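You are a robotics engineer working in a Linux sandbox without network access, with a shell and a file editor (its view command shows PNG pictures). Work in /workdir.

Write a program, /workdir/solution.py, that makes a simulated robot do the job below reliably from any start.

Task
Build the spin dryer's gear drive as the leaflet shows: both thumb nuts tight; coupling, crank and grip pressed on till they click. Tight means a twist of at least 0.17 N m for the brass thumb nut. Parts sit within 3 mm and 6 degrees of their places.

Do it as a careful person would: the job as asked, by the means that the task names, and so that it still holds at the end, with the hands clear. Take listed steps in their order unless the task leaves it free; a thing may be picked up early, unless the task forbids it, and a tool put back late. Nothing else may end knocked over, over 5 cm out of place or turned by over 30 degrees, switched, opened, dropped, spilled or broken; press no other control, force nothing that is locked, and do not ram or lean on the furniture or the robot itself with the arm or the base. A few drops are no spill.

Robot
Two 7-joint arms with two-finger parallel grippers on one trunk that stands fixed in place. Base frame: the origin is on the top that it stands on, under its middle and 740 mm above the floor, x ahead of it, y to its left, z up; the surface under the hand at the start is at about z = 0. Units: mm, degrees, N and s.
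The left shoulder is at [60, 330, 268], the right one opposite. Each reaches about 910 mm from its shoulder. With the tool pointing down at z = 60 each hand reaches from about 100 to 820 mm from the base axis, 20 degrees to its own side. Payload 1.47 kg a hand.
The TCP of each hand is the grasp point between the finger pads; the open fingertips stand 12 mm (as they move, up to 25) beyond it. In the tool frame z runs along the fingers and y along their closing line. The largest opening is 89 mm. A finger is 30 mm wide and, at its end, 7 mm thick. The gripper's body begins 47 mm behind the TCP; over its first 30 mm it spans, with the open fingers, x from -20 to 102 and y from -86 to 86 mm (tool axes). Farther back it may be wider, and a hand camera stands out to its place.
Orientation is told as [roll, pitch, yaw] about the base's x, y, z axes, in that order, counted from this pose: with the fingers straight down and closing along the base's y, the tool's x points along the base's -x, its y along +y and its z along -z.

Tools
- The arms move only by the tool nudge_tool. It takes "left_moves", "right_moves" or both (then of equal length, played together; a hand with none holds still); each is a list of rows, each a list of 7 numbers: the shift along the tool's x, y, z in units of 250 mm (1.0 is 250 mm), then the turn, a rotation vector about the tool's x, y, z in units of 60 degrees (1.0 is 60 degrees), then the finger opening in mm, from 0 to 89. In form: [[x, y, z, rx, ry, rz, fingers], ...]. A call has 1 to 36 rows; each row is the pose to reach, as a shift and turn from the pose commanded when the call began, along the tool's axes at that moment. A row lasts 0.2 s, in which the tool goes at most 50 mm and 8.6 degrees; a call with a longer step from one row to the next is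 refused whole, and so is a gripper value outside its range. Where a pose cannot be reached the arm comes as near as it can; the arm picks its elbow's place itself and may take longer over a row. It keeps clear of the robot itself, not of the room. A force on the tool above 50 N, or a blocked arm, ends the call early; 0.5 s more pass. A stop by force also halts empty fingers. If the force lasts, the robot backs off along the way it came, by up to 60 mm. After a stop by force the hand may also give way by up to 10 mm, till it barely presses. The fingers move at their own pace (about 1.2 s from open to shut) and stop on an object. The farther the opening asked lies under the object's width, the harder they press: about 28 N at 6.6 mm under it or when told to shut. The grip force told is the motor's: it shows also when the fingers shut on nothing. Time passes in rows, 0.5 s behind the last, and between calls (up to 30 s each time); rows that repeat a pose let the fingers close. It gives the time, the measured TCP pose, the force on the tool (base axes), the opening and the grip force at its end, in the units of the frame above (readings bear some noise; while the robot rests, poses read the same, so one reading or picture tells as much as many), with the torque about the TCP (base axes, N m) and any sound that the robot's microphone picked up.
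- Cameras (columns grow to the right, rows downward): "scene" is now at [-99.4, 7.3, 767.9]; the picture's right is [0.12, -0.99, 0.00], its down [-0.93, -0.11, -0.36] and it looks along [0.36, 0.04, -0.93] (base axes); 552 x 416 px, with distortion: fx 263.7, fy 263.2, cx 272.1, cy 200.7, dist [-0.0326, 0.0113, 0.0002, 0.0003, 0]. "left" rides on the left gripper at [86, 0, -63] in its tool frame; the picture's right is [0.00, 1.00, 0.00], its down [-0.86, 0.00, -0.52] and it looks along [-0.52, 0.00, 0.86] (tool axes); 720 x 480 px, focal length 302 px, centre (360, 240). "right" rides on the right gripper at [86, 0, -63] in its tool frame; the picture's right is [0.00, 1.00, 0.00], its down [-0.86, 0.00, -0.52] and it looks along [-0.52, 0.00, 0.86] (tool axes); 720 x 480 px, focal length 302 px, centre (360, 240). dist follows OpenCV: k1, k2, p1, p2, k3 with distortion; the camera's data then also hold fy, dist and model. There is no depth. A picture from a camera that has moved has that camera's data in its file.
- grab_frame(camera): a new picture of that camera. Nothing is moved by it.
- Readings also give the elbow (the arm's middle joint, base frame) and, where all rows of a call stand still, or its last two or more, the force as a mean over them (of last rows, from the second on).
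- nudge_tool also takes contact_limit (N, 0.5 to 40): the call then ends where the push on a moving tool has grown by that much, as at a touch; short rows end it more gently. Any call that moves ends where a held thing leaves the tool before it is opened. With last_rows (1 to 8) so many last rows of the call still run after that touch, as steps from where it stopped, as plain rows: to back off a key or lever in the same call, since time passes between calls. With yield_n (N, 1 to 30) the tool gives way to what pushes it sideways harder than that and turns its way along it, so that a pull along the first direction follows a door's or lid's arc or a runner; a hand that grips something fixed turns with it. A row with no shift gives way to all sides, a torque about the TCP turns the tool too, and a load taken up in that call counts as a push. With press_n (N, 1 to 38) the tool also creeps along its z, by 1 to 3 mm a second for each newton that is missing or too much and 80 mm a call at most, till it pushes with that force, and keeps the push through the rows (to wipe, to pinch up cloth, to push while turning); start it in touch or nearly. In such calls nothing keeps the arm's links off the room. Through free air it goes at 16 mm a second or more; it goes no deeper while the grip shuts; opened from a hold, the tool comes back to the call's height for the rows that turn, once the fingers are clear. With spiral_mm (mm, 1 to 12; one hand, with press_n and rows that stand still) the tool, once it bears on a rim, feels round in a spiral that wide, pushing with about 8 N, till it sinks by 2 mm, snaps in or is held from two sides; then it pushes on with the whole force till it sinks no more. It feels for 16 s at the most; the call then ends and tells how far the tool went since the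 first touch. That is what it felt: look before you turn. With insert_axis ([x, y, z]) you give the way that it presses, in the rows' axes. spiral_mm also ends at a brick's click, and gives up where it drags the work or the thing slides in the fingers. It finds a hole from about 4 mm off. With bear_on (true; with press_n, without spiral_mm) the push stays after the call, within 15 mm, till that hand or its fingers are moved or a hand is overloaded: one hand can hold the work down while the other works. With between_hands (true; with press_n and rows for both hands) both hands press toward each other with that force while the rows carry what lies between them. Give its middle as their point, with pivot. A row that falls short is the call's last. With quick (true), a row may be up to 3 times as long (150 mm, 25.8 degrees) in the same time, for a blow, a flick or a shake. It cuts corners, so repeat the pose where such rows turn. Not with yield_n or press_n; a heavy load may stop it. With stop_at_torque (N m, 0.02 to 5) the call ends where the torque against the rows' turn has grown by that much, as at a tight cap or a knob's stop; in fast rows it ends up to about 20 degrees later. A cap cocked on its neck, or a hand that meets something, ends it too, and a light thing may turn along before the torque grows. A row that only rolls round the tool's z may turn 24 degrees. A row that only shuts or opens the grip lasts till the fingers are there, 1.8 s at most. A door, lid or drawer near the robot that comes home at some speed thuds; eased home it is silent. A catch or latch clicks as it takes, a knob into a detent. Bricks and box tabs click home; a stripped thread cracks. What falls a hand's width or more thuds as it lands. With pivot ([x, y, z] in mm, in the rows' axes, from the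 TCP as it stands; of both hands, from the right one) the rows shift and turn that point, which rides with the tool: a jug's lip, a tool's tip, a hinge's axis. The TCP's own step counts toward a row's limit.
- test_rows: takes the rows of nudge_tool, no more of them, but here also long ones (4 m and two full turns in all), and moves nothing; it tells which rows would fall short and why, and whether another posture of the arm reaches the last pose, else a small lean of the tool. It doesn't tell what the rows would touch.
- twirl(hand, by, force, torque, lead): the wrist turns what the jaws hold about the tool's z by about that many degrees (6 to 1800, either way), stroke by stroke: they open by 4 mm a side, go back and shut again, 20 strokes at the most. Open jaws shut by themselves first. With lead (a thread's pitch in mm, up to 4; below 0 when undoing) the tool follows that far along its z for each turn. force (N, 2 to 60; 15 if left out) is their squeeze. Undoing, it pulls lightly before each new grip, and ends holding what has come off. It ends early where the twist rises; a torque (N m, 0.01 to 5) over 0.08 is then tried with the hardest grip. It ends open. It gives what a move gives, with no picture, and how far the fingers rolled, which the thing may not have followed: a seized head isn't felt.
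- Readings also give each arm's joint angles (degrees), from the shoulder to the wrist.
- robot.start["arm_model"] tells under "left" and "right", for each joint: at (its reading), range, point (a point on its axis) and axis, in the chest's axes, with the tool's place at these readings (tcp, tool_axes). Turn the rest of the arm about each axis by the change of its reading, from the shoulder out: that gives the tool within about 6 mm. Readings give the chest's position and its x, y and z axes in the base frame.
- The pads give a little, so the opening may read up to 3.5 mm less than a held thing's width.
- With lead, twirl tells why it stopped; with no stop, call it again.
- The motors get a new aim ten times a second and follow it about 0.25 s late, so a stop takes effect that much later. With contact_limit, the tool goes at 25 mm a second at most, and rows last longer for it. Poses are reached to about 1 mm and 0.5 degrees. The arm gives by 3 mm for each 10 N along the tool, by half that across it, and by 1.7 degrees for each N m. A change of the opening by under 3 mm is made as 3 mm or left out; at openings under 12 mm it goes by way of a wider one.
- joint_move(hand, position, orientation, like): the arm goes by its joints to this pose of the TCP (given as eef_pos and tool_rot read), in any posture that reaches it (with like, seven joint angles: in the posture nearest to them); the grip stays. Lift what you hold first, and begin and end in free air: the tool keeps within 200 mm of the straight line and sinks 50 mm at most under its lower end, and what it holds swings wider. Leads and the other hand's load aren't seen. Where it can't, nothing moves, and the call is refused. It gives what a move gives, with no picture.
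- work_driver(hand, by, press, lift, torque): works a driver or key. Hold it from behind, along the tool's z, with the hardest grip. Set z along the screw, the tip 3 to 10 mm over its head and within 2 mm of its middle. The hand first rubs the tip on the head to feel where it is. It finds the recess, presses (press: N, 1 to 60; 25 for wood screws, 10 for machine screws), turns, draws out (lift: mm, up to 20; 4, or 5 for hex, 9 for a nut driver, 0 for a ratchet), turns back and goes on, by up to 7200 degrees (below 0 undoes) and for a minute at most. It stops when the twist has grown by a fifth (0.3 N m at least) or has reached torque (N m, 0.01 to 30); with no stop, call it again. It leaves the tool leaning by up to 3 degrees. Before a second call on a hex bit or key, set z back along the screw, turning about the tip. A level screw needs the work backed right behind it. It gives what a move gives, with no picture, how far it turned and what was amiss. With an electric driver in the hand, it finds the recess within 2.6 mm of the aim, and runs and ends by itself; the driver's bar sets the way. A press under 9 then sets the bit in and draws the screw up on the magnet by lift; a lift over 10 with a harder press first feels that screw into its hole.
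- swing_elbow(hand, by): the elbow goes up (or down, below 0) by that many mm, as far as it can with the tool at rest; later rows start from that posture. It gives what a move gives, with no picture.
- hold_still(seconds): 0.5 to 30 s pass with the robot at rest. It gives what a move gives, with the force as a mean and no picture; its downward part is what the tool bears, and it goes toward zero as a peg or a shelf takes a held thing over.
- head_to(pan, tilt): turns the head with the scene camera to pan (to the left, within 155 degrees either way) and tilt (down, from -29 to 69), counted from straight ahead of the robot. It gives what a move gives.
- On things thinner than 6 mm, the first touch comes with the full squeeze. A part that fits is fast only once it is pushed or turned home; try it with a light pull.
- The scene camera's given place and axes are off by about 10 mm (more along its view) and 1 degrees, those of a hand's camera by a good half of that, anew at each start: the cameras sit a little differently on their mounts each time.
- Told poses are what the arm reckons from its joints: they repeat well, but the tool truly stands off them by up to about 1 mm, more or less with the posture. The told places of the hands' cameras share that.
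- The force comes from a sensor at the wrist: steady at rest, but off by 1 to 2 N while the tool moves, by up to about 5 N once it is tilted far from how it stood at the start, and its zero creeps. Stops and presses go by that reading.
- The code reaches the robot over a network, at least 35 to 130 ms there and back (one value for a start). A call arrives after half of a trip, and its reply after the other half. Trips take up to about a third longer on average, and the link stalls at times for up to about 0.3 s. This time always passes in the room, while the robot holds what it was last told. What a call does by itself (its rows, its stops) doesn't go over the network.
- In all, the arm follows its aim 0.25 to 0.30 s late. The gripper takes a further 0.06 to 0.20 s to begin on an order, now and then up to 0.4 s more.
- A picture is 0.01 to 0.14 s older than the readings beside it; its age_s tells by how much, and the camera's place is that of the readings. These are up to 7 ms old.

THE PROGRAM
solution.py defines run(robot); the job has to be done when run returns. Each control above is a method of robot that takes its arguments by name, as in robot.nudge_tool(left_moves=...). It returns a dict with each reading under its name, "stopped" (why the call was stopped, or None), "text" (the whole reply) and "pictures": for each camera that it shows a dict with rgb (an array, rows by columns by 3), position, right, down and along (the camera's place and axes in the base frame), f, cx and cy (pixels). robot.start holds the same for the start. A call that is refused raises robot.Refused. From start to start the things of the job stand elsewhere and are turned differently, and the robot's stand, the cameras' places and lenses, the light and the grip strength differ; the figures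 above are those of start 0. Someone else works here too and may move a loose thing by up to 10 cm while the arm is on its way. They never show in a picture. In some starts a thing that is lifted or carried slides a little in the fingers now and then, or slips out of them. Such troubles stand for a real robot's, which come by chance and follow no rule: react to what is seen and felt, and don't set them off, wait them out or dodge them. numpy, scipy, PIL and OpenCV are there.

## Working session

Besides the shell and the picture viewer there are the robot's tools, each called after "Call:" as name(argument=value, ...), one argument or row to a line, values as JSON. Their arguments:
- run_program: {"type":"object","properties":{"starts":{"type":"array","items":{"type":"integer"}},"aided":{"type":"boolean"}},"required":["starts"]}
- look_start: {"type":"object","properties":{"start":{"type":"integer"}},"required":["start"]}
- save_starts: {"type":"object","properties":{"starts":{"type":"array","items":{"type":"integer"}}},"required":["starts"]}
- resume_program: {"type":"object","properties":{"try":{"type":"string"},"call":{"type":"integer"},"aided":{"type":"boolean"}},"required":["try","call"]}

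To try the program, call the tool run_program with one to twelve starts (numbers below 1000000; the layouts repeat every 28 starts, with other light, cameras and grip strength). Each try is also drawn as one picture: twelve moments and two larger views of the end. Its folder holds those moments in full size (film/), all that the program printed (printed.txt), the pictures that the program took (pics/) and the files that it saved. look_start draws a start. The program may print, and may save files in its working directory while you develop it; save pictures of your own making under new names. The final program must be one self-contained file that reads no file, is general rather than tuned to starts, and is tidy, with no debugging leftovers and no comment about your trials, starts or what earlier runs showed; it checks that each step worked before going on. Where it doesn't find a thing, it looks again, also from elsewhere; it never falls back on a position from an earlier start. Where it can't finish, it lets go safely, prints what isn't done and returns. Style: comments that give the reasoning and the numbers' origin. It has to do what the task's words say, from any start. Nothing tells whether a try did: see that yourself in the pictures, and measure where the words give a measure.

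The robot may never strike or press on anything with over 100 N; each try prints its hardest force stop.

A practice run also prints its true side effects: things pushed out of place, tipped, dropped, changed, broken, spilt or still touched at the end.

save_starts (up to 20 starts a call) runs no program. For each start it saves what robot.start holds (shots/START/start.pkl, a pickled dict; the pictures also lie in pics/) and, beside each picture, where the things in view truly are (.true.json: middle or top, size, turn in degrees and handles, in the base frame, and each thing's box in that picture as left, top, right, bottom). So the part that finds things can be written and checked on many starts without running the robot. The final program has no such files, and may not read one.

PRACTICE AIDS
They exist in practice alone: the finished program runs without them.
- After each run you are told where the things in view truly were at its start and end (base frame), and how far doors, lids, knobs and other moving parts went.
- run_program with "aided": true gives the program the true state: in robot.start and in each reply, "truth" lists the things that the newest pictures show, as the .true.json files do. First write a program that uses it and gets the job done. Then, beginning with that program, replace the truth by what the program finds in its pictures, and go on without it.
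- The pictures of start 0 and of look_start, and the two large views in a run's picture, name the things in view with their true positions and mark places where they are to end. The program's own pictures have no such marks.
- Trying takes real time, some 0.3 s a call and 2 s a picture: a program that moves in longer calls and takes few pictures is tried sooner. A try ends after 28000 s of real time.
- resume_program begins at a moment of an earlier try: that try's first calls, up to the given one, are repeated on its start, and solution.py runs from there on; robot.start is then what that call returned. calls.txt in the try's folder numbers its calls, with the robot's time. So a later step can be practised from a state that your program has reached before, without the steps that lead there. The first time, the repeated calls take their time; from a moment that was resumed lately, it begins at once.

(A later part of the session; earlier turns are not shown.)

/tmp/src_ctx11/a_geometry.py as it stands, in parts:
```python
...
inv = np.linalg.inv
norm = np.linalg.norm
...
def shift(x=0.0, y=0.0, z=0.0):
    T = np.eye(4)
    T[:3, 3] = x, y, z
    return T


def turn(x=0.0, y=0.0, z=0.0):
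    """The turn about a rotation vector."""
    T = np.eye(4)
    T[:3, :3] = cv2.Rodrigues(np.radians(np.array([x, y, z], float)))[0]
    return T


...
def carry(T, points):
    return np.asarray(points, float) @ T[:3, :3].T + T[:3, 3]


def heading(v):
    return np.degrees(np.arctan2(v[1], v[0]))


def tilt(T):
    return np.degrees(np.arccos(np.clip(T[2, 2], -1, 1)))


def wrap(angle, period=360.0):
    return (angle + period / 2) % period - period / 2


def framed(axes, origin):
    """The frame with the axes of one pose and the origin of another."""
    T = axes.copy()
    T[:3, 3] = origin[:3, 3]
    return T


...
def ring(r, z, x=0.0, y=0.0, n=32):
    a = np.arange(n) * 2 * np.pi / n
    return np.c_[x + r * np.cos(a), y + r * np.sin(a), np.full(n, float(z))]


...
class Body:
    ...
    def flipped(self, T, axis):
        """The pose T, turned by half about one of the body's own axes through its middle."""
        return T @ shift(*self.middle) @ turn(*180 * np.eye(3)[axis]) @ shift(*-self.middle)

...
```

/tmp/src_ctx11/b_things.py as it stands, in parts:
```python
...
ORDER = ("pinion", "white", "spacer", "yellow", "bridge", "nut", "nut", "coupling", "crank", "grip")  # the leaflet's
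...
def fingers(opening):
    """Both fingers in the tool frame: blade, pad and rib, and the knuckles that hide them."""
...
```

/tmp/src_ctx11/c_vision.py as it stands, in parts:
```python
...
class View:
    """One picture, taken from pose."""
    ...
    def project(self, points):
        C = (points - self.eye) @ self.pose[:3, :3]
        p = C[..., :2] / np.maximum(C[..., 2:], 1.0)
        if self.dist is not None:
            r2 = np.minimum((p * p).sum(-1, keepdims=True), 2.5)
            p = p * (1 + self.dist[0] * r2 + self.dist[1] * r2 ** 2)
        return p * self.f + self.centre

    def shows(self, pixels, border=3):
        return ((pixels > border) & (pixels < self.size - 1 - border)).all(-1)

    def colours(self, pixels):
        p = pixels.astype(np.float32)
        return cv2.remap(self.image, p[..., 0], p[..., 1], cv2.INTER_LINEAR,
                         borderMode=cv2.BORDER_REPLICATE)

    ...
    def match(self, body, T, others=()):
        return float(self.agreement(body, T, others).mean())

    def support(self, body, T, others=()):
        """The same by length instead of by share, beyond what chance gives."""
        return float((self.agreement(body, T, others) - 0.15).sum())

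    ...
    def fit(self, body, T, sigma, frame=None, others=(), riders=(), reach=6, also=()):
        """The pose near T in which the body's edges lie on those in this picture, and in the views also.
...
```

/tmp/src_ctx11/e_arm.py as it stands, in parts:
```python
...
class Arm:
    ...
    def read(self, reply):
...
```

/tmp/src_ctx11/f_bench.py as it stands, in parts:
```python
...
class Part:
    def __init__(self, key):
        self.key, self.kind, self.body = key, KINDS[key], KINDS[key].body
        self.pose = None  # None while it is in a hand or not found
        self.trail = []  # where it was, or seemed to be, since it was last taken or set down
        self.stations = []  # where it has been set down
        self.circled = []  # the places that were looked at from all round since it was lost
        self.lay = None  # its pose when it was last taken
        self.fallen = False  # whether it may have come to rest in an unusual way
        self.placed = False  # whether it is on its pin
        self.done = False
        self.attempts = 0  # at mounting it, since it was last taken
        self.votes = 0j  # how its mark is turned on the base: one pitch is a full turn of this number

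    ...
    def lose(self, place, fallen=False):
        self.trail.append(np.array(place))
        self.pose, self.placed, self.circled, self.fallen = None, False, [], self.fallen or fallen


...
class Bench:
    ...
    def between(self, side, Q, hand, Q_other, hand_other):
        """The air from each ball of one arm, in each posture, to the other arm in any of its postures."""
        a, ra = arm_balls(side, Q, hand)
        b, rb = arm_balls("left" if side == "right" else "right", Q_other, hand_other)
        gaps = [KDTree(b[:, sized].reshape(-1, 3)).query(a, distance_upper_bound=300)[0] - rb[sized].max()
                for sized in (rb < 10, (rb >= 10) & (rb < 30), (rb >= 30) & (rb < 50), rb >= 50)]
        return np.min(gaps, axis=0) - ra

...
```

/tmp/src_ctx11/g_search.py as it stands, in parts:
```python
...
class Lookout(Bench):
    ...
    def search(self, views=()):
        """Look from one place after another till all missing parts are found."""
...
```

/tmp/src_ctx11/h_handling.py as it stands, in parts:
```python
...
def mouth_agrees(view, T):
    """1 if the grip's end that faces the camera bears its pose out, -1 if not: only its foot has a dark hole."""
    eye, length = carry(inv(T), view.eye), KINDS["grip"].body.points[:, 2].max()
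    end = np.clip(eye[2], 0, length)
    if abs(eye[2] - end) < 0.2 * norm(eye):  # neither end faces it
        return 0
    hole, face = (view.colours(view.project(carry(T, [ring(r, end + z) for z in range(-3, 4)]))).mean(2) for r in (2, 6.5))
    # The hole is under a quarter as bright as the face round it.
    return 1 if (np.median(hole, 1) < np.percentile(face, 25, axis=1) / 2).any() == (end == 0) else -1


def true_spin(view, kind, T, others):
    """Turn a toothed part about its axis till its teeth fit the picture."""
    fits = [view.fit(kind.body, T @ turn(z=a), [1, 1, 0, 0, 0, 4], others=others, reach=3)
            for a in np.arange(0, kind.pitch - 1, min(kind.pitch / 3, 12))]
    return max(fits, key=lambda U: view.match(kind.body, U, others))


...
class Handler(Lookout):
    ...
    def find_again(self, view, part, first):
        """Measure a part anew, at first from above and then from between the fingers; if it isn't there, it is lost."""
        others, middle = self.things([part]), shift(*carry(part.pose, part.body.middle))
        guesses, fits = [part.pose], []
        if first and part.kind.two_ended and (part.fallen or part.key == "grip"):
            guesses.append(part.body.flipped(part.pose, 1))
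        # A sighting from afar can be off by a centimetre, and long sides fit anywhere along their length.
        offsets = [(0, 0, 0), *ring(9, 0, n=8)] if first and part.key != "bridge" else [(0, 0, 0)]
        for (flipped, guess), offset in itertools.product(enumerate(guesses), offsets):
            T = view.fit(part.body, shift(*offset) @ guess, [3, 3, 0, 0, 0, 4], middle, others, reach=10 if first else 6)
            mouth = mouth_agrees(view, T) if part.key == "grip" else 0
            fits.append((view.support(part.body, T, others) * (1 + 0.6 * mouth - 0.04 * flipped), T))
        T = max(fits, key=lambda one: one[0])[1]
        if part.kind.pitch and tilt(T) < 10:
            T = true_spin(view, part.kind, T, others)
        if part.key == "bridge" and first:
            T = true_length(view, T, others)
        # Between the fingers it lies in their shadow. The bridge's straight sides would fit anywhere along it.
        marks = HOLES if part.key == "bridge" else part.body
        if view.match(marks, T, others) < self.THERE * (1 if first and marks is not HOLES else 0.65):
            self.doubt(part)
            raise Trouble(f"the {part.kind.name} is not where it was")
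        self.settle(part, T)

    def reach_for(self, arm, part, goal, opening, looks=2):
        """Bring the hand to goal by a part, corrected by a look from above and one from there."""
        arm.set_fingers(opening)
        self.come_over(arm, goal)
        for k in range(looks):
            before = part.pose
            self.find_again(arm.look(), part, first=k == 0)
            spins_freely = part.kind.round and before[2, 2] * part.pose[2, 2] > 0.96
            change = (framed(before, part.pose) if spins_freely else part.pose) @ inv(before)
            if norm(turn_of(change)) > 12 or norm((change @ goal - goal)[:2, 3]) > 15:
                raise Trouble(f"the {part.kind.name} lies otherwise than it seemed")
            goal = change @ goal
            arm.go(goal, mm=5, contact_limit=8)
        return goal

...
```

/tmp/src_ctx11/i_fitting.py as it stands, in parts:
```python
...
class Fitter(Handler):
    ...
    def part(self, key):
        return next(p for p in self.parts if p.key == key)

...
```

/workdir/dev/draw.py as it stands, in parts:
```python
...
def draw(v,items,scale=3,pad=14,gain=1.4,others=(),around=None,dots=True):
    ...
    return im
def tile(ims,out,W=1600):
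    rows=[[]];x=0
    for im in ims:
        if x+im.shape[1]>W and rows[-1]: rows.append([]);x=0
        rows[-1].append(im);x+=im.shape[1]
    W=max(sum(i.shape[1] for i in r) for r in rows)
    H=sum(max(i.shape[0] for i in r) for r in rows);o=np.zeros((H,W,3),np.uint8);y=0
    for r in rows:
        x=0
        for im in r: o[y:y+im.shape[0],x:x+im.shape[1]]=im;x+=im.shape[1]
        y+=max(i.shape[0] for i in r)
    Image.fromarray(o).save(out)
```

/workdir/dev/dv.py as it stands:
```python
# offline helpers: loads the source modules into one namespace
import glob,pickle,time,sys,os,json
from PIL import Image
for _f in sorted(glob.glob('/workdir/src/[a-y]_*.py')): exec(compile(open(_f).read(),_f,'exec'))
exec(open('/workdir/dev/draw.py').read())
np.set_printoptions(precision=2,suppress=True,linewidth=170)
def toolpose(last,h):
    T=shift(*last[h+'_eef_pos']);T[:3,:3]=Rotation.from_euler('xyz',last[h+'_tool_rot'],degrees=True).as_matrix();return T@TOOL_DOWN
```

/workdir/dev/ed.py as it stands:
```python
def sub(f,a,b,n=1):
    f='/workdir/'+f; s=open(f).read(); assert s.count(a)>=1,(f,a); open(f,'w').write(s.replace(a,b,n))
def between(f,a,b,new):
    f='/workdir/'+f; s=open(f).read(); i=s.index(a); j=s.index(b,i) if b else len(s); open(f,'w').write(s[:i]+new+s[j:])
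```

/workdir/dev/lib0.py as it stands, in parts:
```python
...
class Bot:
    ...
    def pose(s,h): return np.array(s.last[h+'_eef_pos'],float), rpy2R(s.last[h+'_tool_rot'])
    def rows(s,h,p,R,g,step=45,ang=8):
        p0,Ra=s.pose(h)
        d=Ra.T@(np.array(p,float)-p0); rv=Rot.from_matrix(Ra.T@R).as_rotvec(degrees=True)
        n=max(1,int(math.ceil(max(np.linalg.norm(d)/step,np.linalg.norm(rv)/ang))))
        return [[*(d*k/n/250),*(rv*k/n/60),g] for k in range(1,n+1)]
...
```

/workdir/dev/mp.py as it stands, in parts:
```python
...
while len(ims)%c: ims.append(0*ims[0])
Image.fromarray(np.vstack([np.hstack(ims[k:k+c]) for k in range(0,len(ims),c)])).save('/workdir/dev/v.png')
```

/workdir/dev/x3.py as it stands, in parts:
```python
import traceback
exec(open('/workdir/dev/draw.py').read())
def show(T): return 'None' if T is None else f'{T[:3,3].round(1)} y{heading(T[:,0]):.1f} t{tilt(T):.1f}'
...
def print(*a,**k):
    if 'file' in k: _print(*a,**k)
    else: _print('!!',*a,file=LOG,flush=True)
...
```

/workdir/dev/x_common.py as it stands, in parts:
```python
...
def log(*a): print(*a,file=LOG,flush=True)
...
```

```bash
cd /workdir && cat > /tmp/e.py <<'EOF'
exec(open('dev/ed.py').read())
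between('src/h_handling.py','        guesses, fits = [part.pose], []\n','        if part.key == "bridge" and first:','''        # A sighting from afar can be off by a centimetre, and long sides fit anywhere along their length.
        offsets = [(0, 0, 0), *ring(9, 0, n=8)] if first and part.key != "bridge" else [(0, 0, 0)]

        def merit(T):
            return view.support(part.body, T, others) * (1 + 0.6 * mouth_agrees(view, T) if part.key == "grip" else 1)

        def fitted(guess):
            T = max((view.fit(part.body, shift(*offset) @ guess, [3, 3, 0, 0, 0, 4], middle, others, reach=10 if first else 6)
                     for offset in offsets), key=merit)
            return true_spin(view, part.kind, T, others) if part.kind.pitch else T

        T = fitted(part.pose)
        if first and part.kind.two_ended and (part.fallen or part.key == "grip"):
            # From some sides its ends look alike, so all close looks vote on them.
            U = fitted(part.body.flipped(part.pose, 1))
            part.axis_votes += merit(T) * T[:3, 2] + 0.96 * merit(U) * U[:3, 2]
            T = max(T, U, key=lambda one: one[:3, 2] @ part.axis_votes)
''')
sub('src/h_handling.py','''            spins_freely = part.kind.round and before[2, 2] * part.pose[2, 2] > 0.96
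            change = (framed(before, part.pose) if spins_freely else part.pose) @ inv(before)
''','''            idle_spin = heading((inv(part.pose) @ before)[:, 0]) if part.kind.round else 0
            change = part.pose @ turn(z=idle_spin) @ inv(before)
''')
between('src/h_handling.py','    if abs(eye[2] - end) < 0.2 * norm(eye):','def true_spin','''    hole, face = (view.colours(view.project(carry(T, [ring(r, end + z) for z in range(-3, 4)]))).mean(2) for r in (2, 6.5))
    # The hole is under a quarter as bright as the face round it, but from a glancing angle its lit wall shows.
    dark = (np.median(hole, 1) < np.percentile(face, 25, axis=1) / 2).any()
    if abs(eye[2] - end) < (0.2 if dark else 0.4) * norm(eye):
        return 0
    return 1 if dark == (end == 0) else -1


''')
sub('src/f_bench.py','''        self.votes = 0j  # how its mark''','''        self.axis_votes = np.zeros(3)  # which way its axis points, by the looks since it was last lost or taken
        self.votes = 0j  # how its mark''')
sub('src/f_bench.py','''        self.pose, self.placed, self.circled, self.fallen = None, False, [], self.fallen or fallen
''','''        self.pose, self.placed, self.fallen = None, False, self.fallen or fallen
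        self.circled, self.axis_votes = [], np.zeros(3)
''')
EOF
python3 /tmp/e.py; grep -ln mouth dev/*.py; cat dev/g16.py | head -60; ls -d runs/*/ | wc -l; ls runs/*/*grip_seen.pkl | wc -l
```

```text
dev/g2.py
# replay the free sightings with the room's mask; prints the wrong ones
exec(open('/workdir/dev/fv.py').read())
rooms={}; ps=sorted(glob.glob('runs/0[3-9][0-9]*/*_free.pkl')); nm=lambda p:p[6:-9].replace('_start','.')
ps=[p for p in ps if len(sys.argv)<3 or any(a in nm(p) for a in sys.argv[2:])][int(sys.argv[1])::2]; ok=0
for p in ps:
    f=p.split('/')[1]
    try: views,d,o=load_free(p)
    except Exception as e: continue
    k=d['kind']; ts=[t for t in d['truth'] or [] if NAMES.get(t['name'])==k]
    if not ts: continue
    if f not in rooms: rooms.clear(); rooms[f]=rebuild(f,30)
    b=rooms[f]
    for v in views: b.room.learn(v)
    b.room.chart(o+STAND)
    for v in views: v.blind|=b.room.distance(v.at_height(np.indices(v.size).T,0))<0
    s,T=max(free_sightings(views,k,d['near'],o,d['on_top']+[shift(*d['near'])]),key=lambda o:o[0])
    c=carry(T,KINDS[k].body.middle); t=min(ts,key=lambda t:norm(c-t['centre'])); dt=abs(tilt(T)-t['tilt'])
    if k in('spacer','bridge'): dt=min(dt,abs(180-tilt(T)-t['tilt']))
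    if norm(c-t['centre'])<6 and dt<10 and s>.27: ok+=1
    else: print(f"{nm(p)} {s:.2f} e{norm(c-t['centre']):.0f}/{dt:.0f};",end=' ')
print('ok',ok)
65
217
```

```bash
cd /workdir && cat > dev/g17.py <<'EOF'
# first looks at two-ended parts: which way round does find_again take them, from either prior?
exec(open('/workdir/dev/dv.py').read())
import re
key=sys.argv[1]; part_i=int(sys.argv[2]); rows=[]
def load(p):
    d=pickle.load(open(p,'rb')); pic=dict(rgb=d['rgb'],f=302.,cx=360,cy=240)
    js=glob.glob(os.path.dirname(p)+'/pics/*_%s.json'%d['side'])
    if js:
        j=json.load(open(js[0])); pic.update({k:j[k] for k in('f','cx','cy') if k in j})
    v=View(pic,d['pose'],[(fingers(d['opening'][d['side']=='right']),d['tool'])]); v.tool=d['tool']; return v,d
class B(Handler):
    def __init__(s): s.rest=[];s.planned=[];s.mirages=[]
for f in sorted(glob.glob('runs/*/log.txt'))[part_i::2]:
    n=0;first=False
    for l in open(f):
        if l.startswith('#'): n=int(l.split()[0][1:])
        elif l.startswith('TAKE'): first=True
        elif l.startswith('  seen'):
            if first and l.split()[1]==key and 'None' not in l:
                m=re.search(r'TRUTH d\[(.*)\] y(\S+) t(\S+)',l); p=os.path.dirname(f)+f'/{n:03d}_{key}_seen.pkl'
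                if m and os.path.exists(p) and norm(np.array(m[1].split(),float))<8:
                    v,d=load(p); b=B(); b.base=Part('base'); b.parts=[Part(k) for k in ORDER]
                    for q,(k,T,pl) in zip([b.base]+b.parts,d['all']): q.pose=T
                    T=d['items'][0]; q=min((q for q in b.parts if q.key==key and q.pose is not None),key=lambda q:norm(q.pose-T)); q.fallen=True; out=[]
                    for U in (T,q.body.flipped(T,1)):
                        q.pose=U; q.axis_votes=np.zeros(3)
                        try: b.find_again(v,q,True)
                        except Trouble: out.append('gone'); continue
                        ty,tt=float(m[2]),float(m[3])
                        ok=abs(tilt(q.pose)-tt)<45 and (abs(tt-90)>30 or key!='grip' or abs(wrap(heading(q.pose[:,2])-ty))<90)
                        out.append(('ok' if ok else 'BAD')+'%.0f'%norm(q.axis_votes)+('/%.0f'%wrap(heading(q.pose[:,2])-ty) if abs(tt-90)<30 else ''))
                    rows.append((f[5:-8],n,m[3],out))
                    if any(not o.startswith('ok') for o in out) or (key!='grip' and abs(float(m[3])-90)<30): print(*rows[-1],flush=True)
            first=False
print(len(rows),'looks')
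EOF
(time python3 dev/g17.py grip 0 > /tmp/a0 2>&1 &  python3 dev/g17.py grip 1 > /tmp/a1 2>&1; wait); cat /tmp/a0 /tmp/a1
```

```text
031_start13 503 90 ['BAD69/-90', 'BAD65/-90']
034_start23 579 90 ['BAD19/-90', 'BAD16/-90']
035_start0 563 90 ['BAD13/91', 'BAD9/91']
035_start0 595 90 ['BAD18/91', 'BAD14/91']
036_start1 926 90 ['BAD47/90', 'BAD44/90']
036_start12 679 90 ['BAD75/90', 'BAD70/90']
036_start6 686 90 ['BAD21/-90', 'BAD16/-90']
039_start125 445 90 ['BAD69/-91', 'BAD63/-91']
039_start125 536 90 ['BAD80/-90', 'BAD75/-90']
039_start125 588 90 ['BAD88/-90', 'BAD82/-90']
039_start125 611 89 ['BAD70/-93', 'BAD66/-93']
59 looks
031_start18 593 90 ['BAD56/-91', 'BAD52/-91']
031_start24 425 90 ['BAD78/90', 'BAD73/90']
034_start22 682 90 ['BAD71/90', 'BAD66/90']
035_start4 571 90 ['BAD70/-91', 'BAD66/-91']
036_start3 899 89 ['BAD8/-93', 'BAD3/-93']
42 looks
real	0m30.514s
user	0m29.990s
sys	0m0.063s
```

```bash
cd /workdir && python3 - <<'EOF'
exec(open('dev/ed.py').read())
sub('dev/g17.py',"ok=abs(tilt(q.pose)-tt)<45 and (abs(tt-90)>30 or key!='grip' or abs(wrap(heading(q.pose[:,2])-ty))<90)","ok=abs(tilt(q.pose)-tt)<45 and (abs(tt-90)>30 or q.pose[:3,2]@T[:3,2]>0)")
sub('dev/g17.py',"+('/%.0f'%wrap(heading(q.pose[:,2])-ty) if abs(tt-90)<30 else '')","")
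sub('dev/g17.py',"or (key!='grip' and","or norm(q.axis_votes)<8 or (key!='grip' and")
EOF
for k in grip coupling nut; do echo == $k; python3 dev/g17.py $k 0 > /tmp/a0 2>&1 &  python3 dev/g17.py $k 1 > /tmp/a1 2>&1; wait; cat /tmp/a0 /tmp/a1; done
```

```text
== grip
036_start1 878 90 ['BAD2', 'BAD3']
036_start12 652 90 ['BAD44', 'BAD50']
040_start133 721 90 ['BAD25', 'BAD29']
040_start133 729 90 ['BAD27', 'BAD31']
040_start133 737 90 ['BAD27', 'BAD31']
040_start133 745 90 ['BAD20', 'BAD24']
040_start133 753 90 ['BAD22', 'BAD26']
59 looks
034_start22 665 89 ['ok9', 'ok5']
036_start3 899 89 ['ok8', 'ok3']
42 looks
== coupling
036_start1 756 87 ['BAD3', 'BAD6']
036_start1 761 87 ['ok5', 'ok2']
036_start12 550 87 ['ok20', 'ok16']
036_start6 485 88 ['ok17', 'ok14']
036_start6 503 89 ['ok11', 'ok8']
040_start131 820 87 ['BAD13', 'BAD16']
040_start131 828 87 ['ok5', 'ok3']
040_start131 837 87 ['BAD13', 'BAD16']
040_start131 846 87 ['ok10', 'ok8']
040_start131 855 87 ['BAD15', 'BAD19']
040_start131 864 87 ['ok5', 'ok3']
040_start131 872 87 ['BAD10', 'BAD14']
040_start131 880 87 ['ok8', 'ok6']
040_start131 888 87 ['BAD13', 'BAD17']
42 looks
035_start4 381 89 ['ok8', 'ok5']
035_start4 397 89 ['ok16', 'ok12']
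036_start11 664 130 ['ok10', 'ok7']
036_start11 681 89 ['ok8', 'ok5']
036_start3 713 87 ['ok30', 'ok26']
036_start3 735 89 ['ok21', 'ok16']
039_start129 412 89 ['ok17', 'ok12']
040_start136 641 87 ['ok20', 'ok16']
040_start157 71 89 ['ok16', 'ok12']
040_start157 649 89 ['ok17', 'ok12']
36 looks
== nut
031_start19 268 0 ['BAD17', 'BAD11']
031_start19 272 0 ['BAD3', 'BAD7']
031_start19 294 0 ['BAD7', 'BAD5']
031_start19 301 0 ['BAD12', 'BAD17']
034_start23 315 180 ['BAD18', 'BAD14']
034_start23 369 90 ['ok15', 'ok6']
035_start19 604 90 ['ok13', 'ok7']
035_start3 539 147 ['BAD8', 'BAD1']
036_start1 597 90 ['ok35', 'ok29']
036_start12 419 90 ['ok32', 'ok27']
036_start12 444 90 ['ok12', 'ok3']
036_start12 448 90 ['ok14', 'ok7']
040_start131 677 90 ['ok2', 'BAD3']
040_start131 694 90 ['ok14', 'ok8']
99 looks
031_start18 181 0 ['BAD18', 'BAD14']
031_start18 215 0 ['BAD3', 'BAD9']
031_start18 244 0 ['BAD17', 'BAD12']
034_start22 387 0 ['ok11', 'ok3']
036_start11 361 137 ['BAD34', 'BAD28']
036_start11 417 90 ['ok17', 'ok12']
036_start11 550 90 ['ok20', 'ok13']
036_start7 247 90 ['ok11', 'ok6']
036_start7 265 90 ['ok10', 'ok1']
036_start7 386 90 ['ok14', 'ok10']
040_start157 449 90 ['ok15', 'ok6']
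80 looks
```

```bash
cd /workdir && cat > dev/mm.py <<'EOF'
# montage of saved overlays from several runs: mm.py run:NNN ...
import sys,glob,numpy as np,cv2
from PIL import Image
exec(open('/workdir/dev/draw.py').read().split('def tile')[1].join(['def tile','']))
ims=[]
for a in sys.argv[1:]:
    f,n=a.split(':'); p=sorted(glob.glob(f'/workdir/runs/{f}/{n}*.png'))[0]; im=np.array(Image.open(p).convert('RGB'))
    s=min(1,420/max(im.shape[:2])); im=cv2.resize(im,None,fx=s,fy=s,interpolation=cv2.INTER_AREA).copy()
    cv2.putText(im,a.replace('_start','.'),(3,14),0,.5,(255,255,0),1); ims.append(im)
tile(ims,'/workdir/dev/v.png')
EOF
python3 dev/mm.py 036_start12:652 036_start1:878 031_start19:268 031_start18:181 034_start23:315 036_start11:361
```

```text
(no output)
```

View /workdir/dev/v.png

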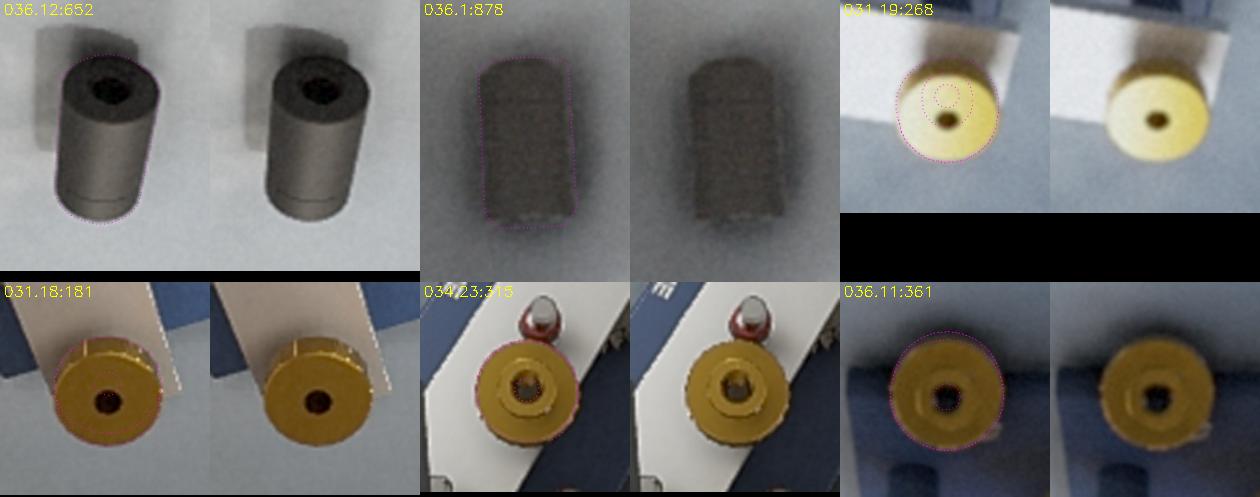

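```bash
cd /workdir && cat > /tmp/sp.py <<'EOF'
import re,glob,numpy as np
rows=[]
for f in sorted(glob.glob('runs/03[4569]*/log.txt')):
    last={}; t0=0; loaded=False
    for l in open(f):
        if l.startswith('  held'): loaded=True
        if l.startswith(('  insert','  load','!!')): loaded=False
        m=re.match(r'#\d+ (\w+) (.*?)\| t(\d+) (\S+) (\S+) (\S+) /',l)
        if m:
            h='l' if ('hand=left' in m[2] or m[2].startswith('l')) else 'r'; p=np.array(m.groups()[3:6],float); t=int(m[3])
            if m[1]=='joint' and loaded and h in last: rows.append((np.linalg.norm(p-last[h]),t-t0,p[2],last[h][2]))
            last[h]=p; t0=t
r=np.array(rows); print(len(r))
for lo,hi in((0,50),(50,100),(100,200),(200,300),(300,400),(400,900)):
    k=(r[:,0]>=lo)&(r[:,0]<hi); print(lo,hi,k.sum(),'t',np.percentile(r[k,1],[10,50,90]),'z',np.percentile(r[k,2],[10,50,90]).round(),np.percentile(r[k,3],[10,50,90]).round())
EOF
python3 /tmp/sp.py; grep -h -B2 -A6 "held thing" runs/03[1-9]*/log.txt | grep -v FUMBLE | grep "held thing" | grep "^#" | cut -c1-230 | head -30
```

```text
937
0 50 47 t [1. 2. 5.] z [104. 129. 206.] [ 97. 120. 207.]
50 100 126 t [1. 2. 4.] z [109. 147. 350.] [108. 145. 350.]
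100 200 493 t [1. 2. 4.] z [110. 158. 350.] [107. 135. 280.]
200 300 221 t [2. 3. 5.] z [109. 161. 350.] [107. 136. 350.]
300 400 44 t [2. 3. 4.] z [117. 210. 350.] [107. 122. 350.]
400 900 6 t [2. 4. 5.] z [315. 384. 419.] [108. 350. 385.]
#50 joint hand=right | t108 277.2 40.8 280 / 0.7 0.3 -150.2 F 9.7 -3.5 -0.1 Tz 0.0 w 0.0 22.9 q 65 -9 -5 118 -2 71 31 STOP stopped (right hand): the held thing left the tool heard: thud
#150 nudge r18[-35.9 -50.4 -84 13.6 -12.1 -16.9 0] | t292 237.7 74.8 252.1 / 8.1 5.8 24.9 F 0 0.5 -1.4 Tz 0.01 w 0.0 22.6  STOP row 17 (right hand): the held thing left the tool heard: thud
#394 joint hand=left | t873 -62.7 184.5 209.7 / 0.4 0.1 19.9 F -0.3 0.5 -0.2 Tz -0.01 w 0.0 16.5 q 127 -63 2 164 2 79 -32 STOP stopped (left hand): the held thing left the tool heard: thud
#278 nudge l8[4.9 0 -79.3 0 0 0 0] | t626 255.9 -53 128.8 / 0.1 7 -139.5 F -0.8 0.2 0.8 Tz 0.0 w 0.0 20.2  STOP row 4 (left hand): the held thing left the tool 
#164 nudge l6[0 0.2 -52.7 0 0 0 0] | t334 275 115.6 136 / 0.3 0 60 F 0 -0.1 0.3 Tz 0.0 w 0.0 22.9  STOP row 3 (left hand): the held thing left the tool 
#73 joint hand=right | t171 492.3 -24.2 164.7 / 0.2 -8.8 -117.6 F 0.7 0.4 1.1 Tz -0.01 w 0.0 22.3 q 38 21 -1 100 -4 68 -24 STOP stopped (right hand): the held thing left the tool heard: thud
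#230 joint hand=right | t479 415.8 -371.2 147.4 / 0 0 -76.8 F 0.2 0.5 0.2 Tz 0.0 w 0.0 22.6 q -7 -15 0 147 0 48 -110 STOP stopped (right hand): the held thing left the tool heard: thud
#519 nudge r8[-22.8 0 -73.3 0 0 0 0] | t1107 321.9 -514 88.6 / -0.1 -34.5 -151.6 F -0.8 0 -0.1 Tz 0.03 w 0.0 22.6  STOP row 5 (right hand): the held thing left the tool 
#96 nudge r8[0.1 -0.1 -79.7 0 0 0 0] | t187 146.3 192.4 105.5 / -0.1 0 179.4 F 0.2 -0.5 -0.3 Tz 0.0 w 0.0 21.7  STOP row 6 (right hand): the held thing left the tool 
#532 nudge r8[-19 0 -75.2 0 0 0 0] | t1126 277.7 -212.8 105.8 / 0 -28.4 -77.1 F -0.5 -0.2 -0.7 Tz 0.04 w 0.0 13.2  STOP row 8 (right hand): the held thing left the tool 
#603 joint hand=left | t1261 283 -151.6 115.6 / -0.4 45.7 65.8 F 1.1 0.4 2 Tz -0.11 w 0.0 20.5 q 52 14 4 129 77 38 -123 STOP stopped (left hand): the held thing left the tool 
#647 joint hand=right | t1342 250.3 254.8 200.3 / 3.7 -0.9 -177.4 F -4 0.9 -1.3 Tz 0.05 w 0.0 22.5 q 72 34 1 74 -1 76 70 STOP stopped (right hand): the held thing left the tool heard: thud
#676 joint hand=right | t1399 314.3 -99.5 121.1 / 0.5 -0.2 91.7 F -1 0.2 -0.5 Tz 0.0 w 8.3 1.6 q 41 -14 1 151 1 44 130 STOP stopped (right hand): the held thing left the tool heard: thud
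#693 joint hand=left | t1477 260.4 -49.5 103.6 / -0.6 0.2 130.5 F -0.9 0.7 0.7 Tz 0.01 w 0.0 17.8 q 55 3 8 136 -2 41 14 STOP stopped (left hand): the held thing left the tool stops so far: 1, the hardest at 62 N
#500 joint hand=right | t1127 437.7 -434.3 131.7 / -0.2 0.1 25.9 F 0.1 1.5 0.7 Tz -0.03 w 0.0 20.4 q -21 -7 6 142 1 45 138 STOP stopped (right hand): the held thing left the tool heard: thud
#534 joint hand=right | t1196 508.3 -539.6 202.8 / 0.6 26.4 -122.2 F 1 1.4 4.3 Tz -0.06 w 0.0 18.9 q -37 7 1 116 30 62 -109 STOP stopped (right hand): the held thing left the tool heard: thud
#768 nudge r7[-19.2 0 -60.9 0 0 0 0] | t1738 393.9 -543 93.4 / -0.1 -34.9 70.6 F -0.8 -0.1 1.1 Tz -0.14 w 0.0 20.4  STOP row 5 (right hand): the held thing left the tool 
#62 nudge l7[-0.1 -0.1 -67.4 0 0 0 0] | t140 254.5 -227.9 119 / -0.1 -0.2 45 F -0.4 0.7 -0.6 Tz 0.0 w 0.0 20.1  STOP row 7 (left hand): the held thing left the tool 
#427 joint hand=left | t916 333.4 -67.2 91.3 / 0 57 25.9 F 3.9 2.7 2.1 Tz 0.15 w 0.0 18.2 q 32 35 3 103 46 82 -143 STOP stopped (left hand): the held thing left the tool 
#689 joint hand=right | t1486 311.5 96.8 148 / 0.9 19 139.9 F -2.2 1.2 -3.3 Tz -0.01 w 0.0 23.0 q 67 15 0 112 -21 61 118 STOP stopped (right hand): the held thing left the tool heard: thud
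#710 joint hand=right | t1526 251.3 179.7 269.1 / -0.1 -6.2 -143.9 F -0.8 1.2 2.1 Tz 0.03 w 0.0 21.7 q 66 18 2 86 3 81 32 STOP stopped (right hand): the held thing left the tool heard: thud
#298 joint hand=right | t612 328.5 -182.5 148.1 / -0.4 -0.1 103.4 F 0.6 0.3 0.1 Tz 0.01 w 0.0 15.3 q 27 -27 2 156 1 50 105 STOP stopped (right hand): the held thing left the tool heard: thud
#394 joint hand=right | t844 371.1 -214.8 144.7 / -0.2 3.1 -143.8 F -0.3 0.5 0.2 Tz 0.01 w 0.0 22.1 q 22 -22 -2 154 0 45 -16 STOP stopped (right hand): the held thing left the tool heard: thud
#37 joint hand=right | t96 354.3 -350.2 129.2 / 0.1 0.4 56.8 F 0.1 0.1 0.1 Tz 0.02 w 0.0 22.4 q -4 -26 0 159 0 47 120 STOP stopped (right hand): the held thing left the tool 
#55 joint hand=left | t118 197.5 -224.6 108.9 / -0.4 -24.9 -138.6 F -0.2 -0.1 -0.5 Tz 0.0 w 0.0 22.8 q 71 23 -1 111 36 43 85 STOP stopped (left hand): the held thing left the tool 
#73 joint hand=right | t156 306.5 -332 132.7 / 0.1 -0.3 147.8 F -0.1 -0.3 0 Tz -0.01 w 0.0 22.4 q -1 -40 0 167 0 53 31 STOP stopped (right hand): the held thing left the tool 
#160 nudge r7[0.1 0.1 -67.5 0 0 0 0] | t344 361.3 -57 126.9 / 0.2 0.1 -146.4 F 0 -0.1 -0.4 Tz 0.0 w 0.0 20.2  STOP row 7 (right hand): the held thing left the tool 
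#228 joint hand=right | t476 299.5 -229 151.8 / -0.1 -0.2 -156.5 F 0.1 -0.2 -0.2 Tz 0.0 w 0.0 22.9 q 23 -38 0 163 0 55 -1 STOP stopped (right hand): the held thing left the tool 
#478 joint hand=right | t1046 421.3 -731.3 209.8 / -0.1 0 -137.8 F 0 0.2 -0.6 Tz 0.01 w 0.0 22.8 q -47 14 -1 102 0 64 -90 STOP stopped (right hand): the held thing left the tool 
```

```bash
cd /workdir && cat > /tmp/sc.py <<'EOF'
import re,glob,numpy as np
out={}
for f in sorted(glob.glob('runs/0[34][0-9]*/log.txt')):
    kind='real'; at=None; how=''
    for l in open(f):
        if l.startswith('FUMBLE'): kind='throw' if 'throw' in l else 'static'
        if l.startswith('#') and 'held thing' in l and kind=='real': kind='real-'+l.split()[1]
        if 'slipped out' in l: at='next'
        if l.startswith('CIRCLE') and isinstance(at,str): at=np.array(l[8:-2].split(),float)
        m=re.match(r'  seen (\w+) \[(.*?)\]',l)
        if m and at is not None and not isinstance(at,str):
            p=np.array(m[2].split(),float); out.setdefault(kind,[]).append((m[1],int(at[2]),int(np.linalg.norm((p-at)[:2])))); at=None; kind='real'
for k,v in out.items():
    d=np.array([x[2] for x in v]); print(k,len(v),np.percentile(d,[25,50,75,90]),[x for x in v if x[2]>130])
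EOF
python3 /tmp/sc.py
```

```text
real-joint 19 [ 12.   25.   84.5 110.6] [('grip', 200, 153), ('nut', 203, 160)]
real-nudge 12 [10.25 26.5  44.   72.5 ] []
static 145 [ 18.   45.  125.  181.4] [('spacer', 113, 166), ('crank', 159, 150), ('bridge', 136, 326), ('nut', 160, 227), ('grip', 112, 143), ('white', 132, 279), ('nut', 108, 153), ('white', 139, 171), ('bridge', 159, 225), ('nut', 152, 211), ('grip', 248, 187), ('nut', 108, 142), ('yellow', 126, 134), ('nut', 162, 179), ('nut', 156, 145), ('white', 138, 149), ('yellow', 158, 215), ('nut', 160, 234), ('nut', 146, 184), ('white', 339, 279), ('spacer', 117, 133), ('coupling', 132, 204), ('pinion', 133, 178), ('spacer', 139, 257), ('coupling', 161, 188), ('coupling', 151, 135), ('nut', 155, 134), ('coupling', 168, 183), ('yellow', 126, 212), ('white', 139, 161), ('white', 139, 160), ('grip', 129, 150), ('pinion', 131, 171), ('nut', 116, 172)]
throw 43 [ 56.5  94.  159.5 252.2] [('pinion', 148, 131), ('grip', 201, 174), ('yellow', 270, 164), ('crank', 244, 141), ('pinion', 121, 261), ('spacer', 119, 633), ('white', 140, 163), ('bridge', 162, 173), ('white', 209, 256), ('yellow', 161, 156), ('yellow', 154, 315), ('nut', 152, 193), ('nut', 146, 237), ('grip', 199, 624)]
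```

```bash
cd /workdir && cat > /tmp/jt.py <<'EOF'
import pickle,glob,numpy as np
def tape(folder):
    out=[]
    with open(folder+'/tape.pkl','rb') as f:
        while True:
            try: out.append(pickle.load(f))
            except EOFError: return out
rows=[]
for f in sorted(glob.glob('runs/039*')):
    tp=tape(f)
    for (n0,a),(n1,b) in zip(tp,tp[1:]):
        if n0=='joint_move' and n1=='joint_move' and not isinstance(a,str) and not isinstance(b,str):
            for h in('left','right'):
                dq=np.abs(np.array(b[h+'_joint angles'])-a[h+'_joint angles'])
                if dq.max()>1: rows.append((np.linalg.norm(np.array(b[h+'_eef_pos'])-a[h+'_eef_pos']),dq[:4].max(),dq[4:].max(),b['time_s']-a['time_s']))
r=np.array(sorted(rows,key=lambda r:r[3])); np.set_printoptions(suppress=True,precision=1)
print(r[::max(1,len(r)//40)])
EOF
python3 /tmp/jt.py
```

```text
[[113.7  17.2   0.9   1. ]
 [ 62.1  11.6   8.3   1.1]
 [220.7  14.5  26.7   1.2]
 [147.4  21.7   5.2   1.3]
 [129.7  20.8  25.7   1.3]
 [172.   30.2   0.1   1.4]
 [223.8  31.8   0.6   1.4]
 [ 89.2  31.2   0.8   1.4]
 [121.1  29.5  21.8   1.4]
 [132.2  15.5  28.3   1.4]
 [198.6  24.9  24.1   1.5]
 [387.1  42.2   0.4   1.5]
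 [ 23.   20.7  39.3   1.5]
 [154.1  33.1   7.    1.6]
 [ 98.2  37.   34.1   1.6]
 [296.7  37.9  39.8   1.6]
 [284.9  38.3   9.7   1.7]
 [204.   23.8  43.7   1.7]
 [109.8  20.6  46.1   1.7]
 [374.1  40.3   4.2   1.7]
 [229.2  40.8   2.1   1.7]
 [378.9  50.1   3.8   1.8]
 [237.6  39.5  50.5   1.8]
 [178.1  31.   46.9   1.9]
 [151.3   9.1  45.3   1.9]
 [219.8  35.8  55.4   2. ]
 [134.5  23.    8.8   2. ]
 [287.8  27.2  30.4   2.1]
 [148.1  23.7  60.    2.1]
 [ 99.2  34.9  75.4   2.2]
 [169.9  29.1   0.2   2.2]
 [116.8  32.6  72.4   2.3]
 [263.5  52.9  74.2   2.3]
 [290.2  44.5  12.3   2.4]
 [252.   43.6  39.3   2.4]
 [167.2  23.8  88.8   2.5]
 [376.5  49.4   4.3   2.5]
 [372.4  47.6   9.5   2.6]
 [295.   48.7   7.2   2.6]
 [346.1  65.3   9.6   2.9]
 [390.   37.7  10.5   3.1]
 [216.7  45.5 187.    4.5]
 [ 70.5  18.6  13.7   7.2]]
```

```bash
cd /workdir && cat > /tmp/lf.py <<'EOF'
import pickle,glob,sys,numpy as np
def tape(folder):
    out=[]
    with open(folder+'/tape.pkl','rb') as f:
        while True:
            try: out.append(pickle.load(f))
            except EOFError: return out
for f in sys.argv[2:]:
    last=None
    for n,(name,r) in enumerate(tape(f)):
        if isinstance(r,str): continue
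        for t in r.get('truth') or []:
            if sys.argv[1] in t['name']:
                c=np.array(t['centre'])
                if last is None or np.linalg.norm(c-last[1])>2: print(f,last and last[0],n,t['name'],c,t['yaw'],t.get('size'))
                last=n,c
EOF
python3 /tmp/lf.py leaflet runs/040_start135 runs/040_start137
```

```text
runs/040_start135 None 0 gear drive leaflet [538. -73. 133.] -98.0 [420.0, 193.0, 265.0]
runs/040_start135 665 666 gear drive leaflet [548. -76. 133.] -98.0 [420.0, 193.0, 265.0]
runs/040_start135 731 732 gear drive leaflet [557. -78. 133.] -100.0 [420.0, 193.0, 265.0]
runs/040_start137 None 0 gear drive leaflet [547. 146. 133.] -93.0 [420.0, 193.0, 265.0]
runs/040_start137 234 235 gear drive leaflet [554. 146. 133.] -91.0 [420.0, 193.0, 265.0]
runs/040_start137 235 236 gear drive leaflet [570. 148. 133.] -87.0 [420.0, 193.0, 265.0]
runs/040_start137 237 238 gear drive leaflet [575. 149. 133.] -86.0 [420.0, 193.0, 265.0]
```

```bash
cd /workdir && grep -n -B12 -A3 "^#666 " runs/040_start135/log.txt | cut -c1-220; echo; grep -n -B8 -A4 "^#236 " runs/040_start137/log.txt | cut -c1-220
```

```text
845-#658 nudge l1[0 0 0 0 0 0 0] | t1397 426.6 -28.8 119.2 / -34.9 -0.1 90.1 F -0.8 1.6 0.3 Tz -0.12 w 0.0 22.5   
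846-#659 joint hand=left | t1398 426.4 -30.8 119.1 / -34.9 -0.1 90 F -0.5 1.2 0.3 Tz -0.09 w 0.0 22.2 q 46 9 5 132 -63 30 14  
847-#660 grab_ camera=left 
848-  seen bridge [463.7 -28.   -0. ] y-97.8 t0.0 d [0.4 3.1] m0.43 TRUTH d[179.7 105.  -12.5] y-90.0 t90 z[0.0, 32.0]
849-!! the silver bridge plate lies otherwise than it seemed
850-#661 nudge l1[0 0 0 0 0 0 8] | t1400 426.5 -30.7 119.1 / -34.9 -0.1 90.1 F -0.6 1.7 0.4 Tz -0.14 w 8.1 0.0   
851-#662 nudge l3[0 0 0 0 0 0 8] | t1401 426.5 -30.6 119.1 / -34.9 -0.1 90.1 F -0.3 1.6 0.3 Tz -0.13 w 8.1 0.0   
852-DRAG bridge
853-#663 nudge l1[0 0 0 0 0 0 0] | t1409 426.5 -30.7 119 / -34.9 -0.1 90.1 F -0.4 1.3 0.2 Tz -0.1 w 0.0 22.5   
854-#664 joint hand=left | t1410 426.7 -27.6 119.1 / -34.9 -0.1 90.1 F -0.6 1.4 0.3 Tz -0.11 w 0.0 22.6 q 45 9 4 132 -63 30 14  
855-#665 grab_ camera=left 
856-  seen bridge [463.4 -30.2  -0. ] y-97.8 t0.0 d [-0.3 -2.2] m0.43 TRUTH d[179.4 102.8 -12.5] y-90.0 t90 z[0.0, 32.0]
857:#666 nudge l18[2.8 24.4 75.9 0.1 0.1 0 0] contact_limit=8 | t1415 449.8 -30.6 43.6 / -35 0.1 90 F -1.6 1 1.7 Tz -0.13 w 0.0 22.9   
858-#667 nudge l16[0 6 19.1 0 0 0 0] contact_limit=2 | t1416 450.2 -30.3 43.3 / -35 0 90 F -0.5 1.3 0.7 Tz -0.1 w 0.0 22.8  STOP row 2 (left hand): touch 
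859-#668 nudge l12[-17.5 24.8 -17.4 0 0 0 0] press_n=3 | t1419 427 -12.7 33.1 / -35 0 90 F -0.4 1 0.5 Tz -0.08 w 0.0 22.9   
860-#669 nudge l1[0 0 0 0 0 0 8] | t1420 427.1 -12.8 33.2 / -35 0 90 F -0.3 0.9 0.5 Tz -0.07 w 8.1 0.1   

324-#230 nudge l1[0 0 0 0 0 0 0] | t480 288.9 -67.6 41 / -1.1 0 -93.7 F 0 -0.8 0.2 Tz -0.01 w 31.9 28.1   
325-#231 grab_ camera=left 
326-#232 nudge l6[0 -0.1 -12 0 0 0 0] contact_limit=15 | t482 288.6 -67.7 52.5 / -1.2 0.1 -93.7 F -0.1 -0.3 -1.3 Tz -0.01 w 31.9 27.8   
327-#233 nudge l7[0.1 -0.7 -67.6 0 0 0 0] | t484 288.9 -67.3 120.5 / -1.1 0.1 -93.7 F -0.3 -0.3 -0.9 Tz -0.01 w 31.9 27.4   
328-  held [-54.2  -0.1  26.5] m0.62 TRUTH d[ -1.1  -1.  -79.5] y-94.0 t0 z[93.0, 101.0]
329-SETDOWN bridge right
330-#234 joint hand=right | t486 480.1 -419.6 420.3 / 0 0 -161.8 F 0.5 -0.4 1.1 Tz 0.0 w 26.0 0.0 q -5 -7 -6 93 -1 94 -30  
331-#235 joint hand=left | t491 432.7 -201.8 106.7 / -0.1 0 72.1 F -0.8 -0.1 -0.6 Tz 0.06 w 31.9 27.7 q 53 42 2 77 -2 61 -52  
332:#236 nudge l14[-0.3 -0.1 60 0.2 -0.1 0 0] contact_limit=6 | t494 433.4 -201.2 46.4 / -0.5 -0.2 71.7 F -0.4 -0.2 -0.9 Tz 0.02 w 31.9 27.5   
333-#237 grab_ camera=left 
334-  load [-55.2  -0.2  20. ] [ 0.  -6.1  0. ] m0.48 TRUTH d[-0.2  0.   3.7] y72.0 t3 z[17.0, 35.0]
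335-#238 nudge l6[-1 0.4 12.6 -0.2 6.2 -0.4 0] contact_limit=6 | t497 433.3 -200.2 33.9 / -0.1 6 72.4 F -0.7 -0.2 -1 Tz 0.06 w 31.9 27.5   
336-#239 nudge l12[-1.6 -0.1 14 0.1 0 0.3 0] contact_limit=3 | t499 433.2 -199.9 30.5 / -0.2 5.5 72.5 F -0.2 0.2 0.2 Tz 0.01 w 31.9 27.7  STOP row 6 (left hand): touch 
```

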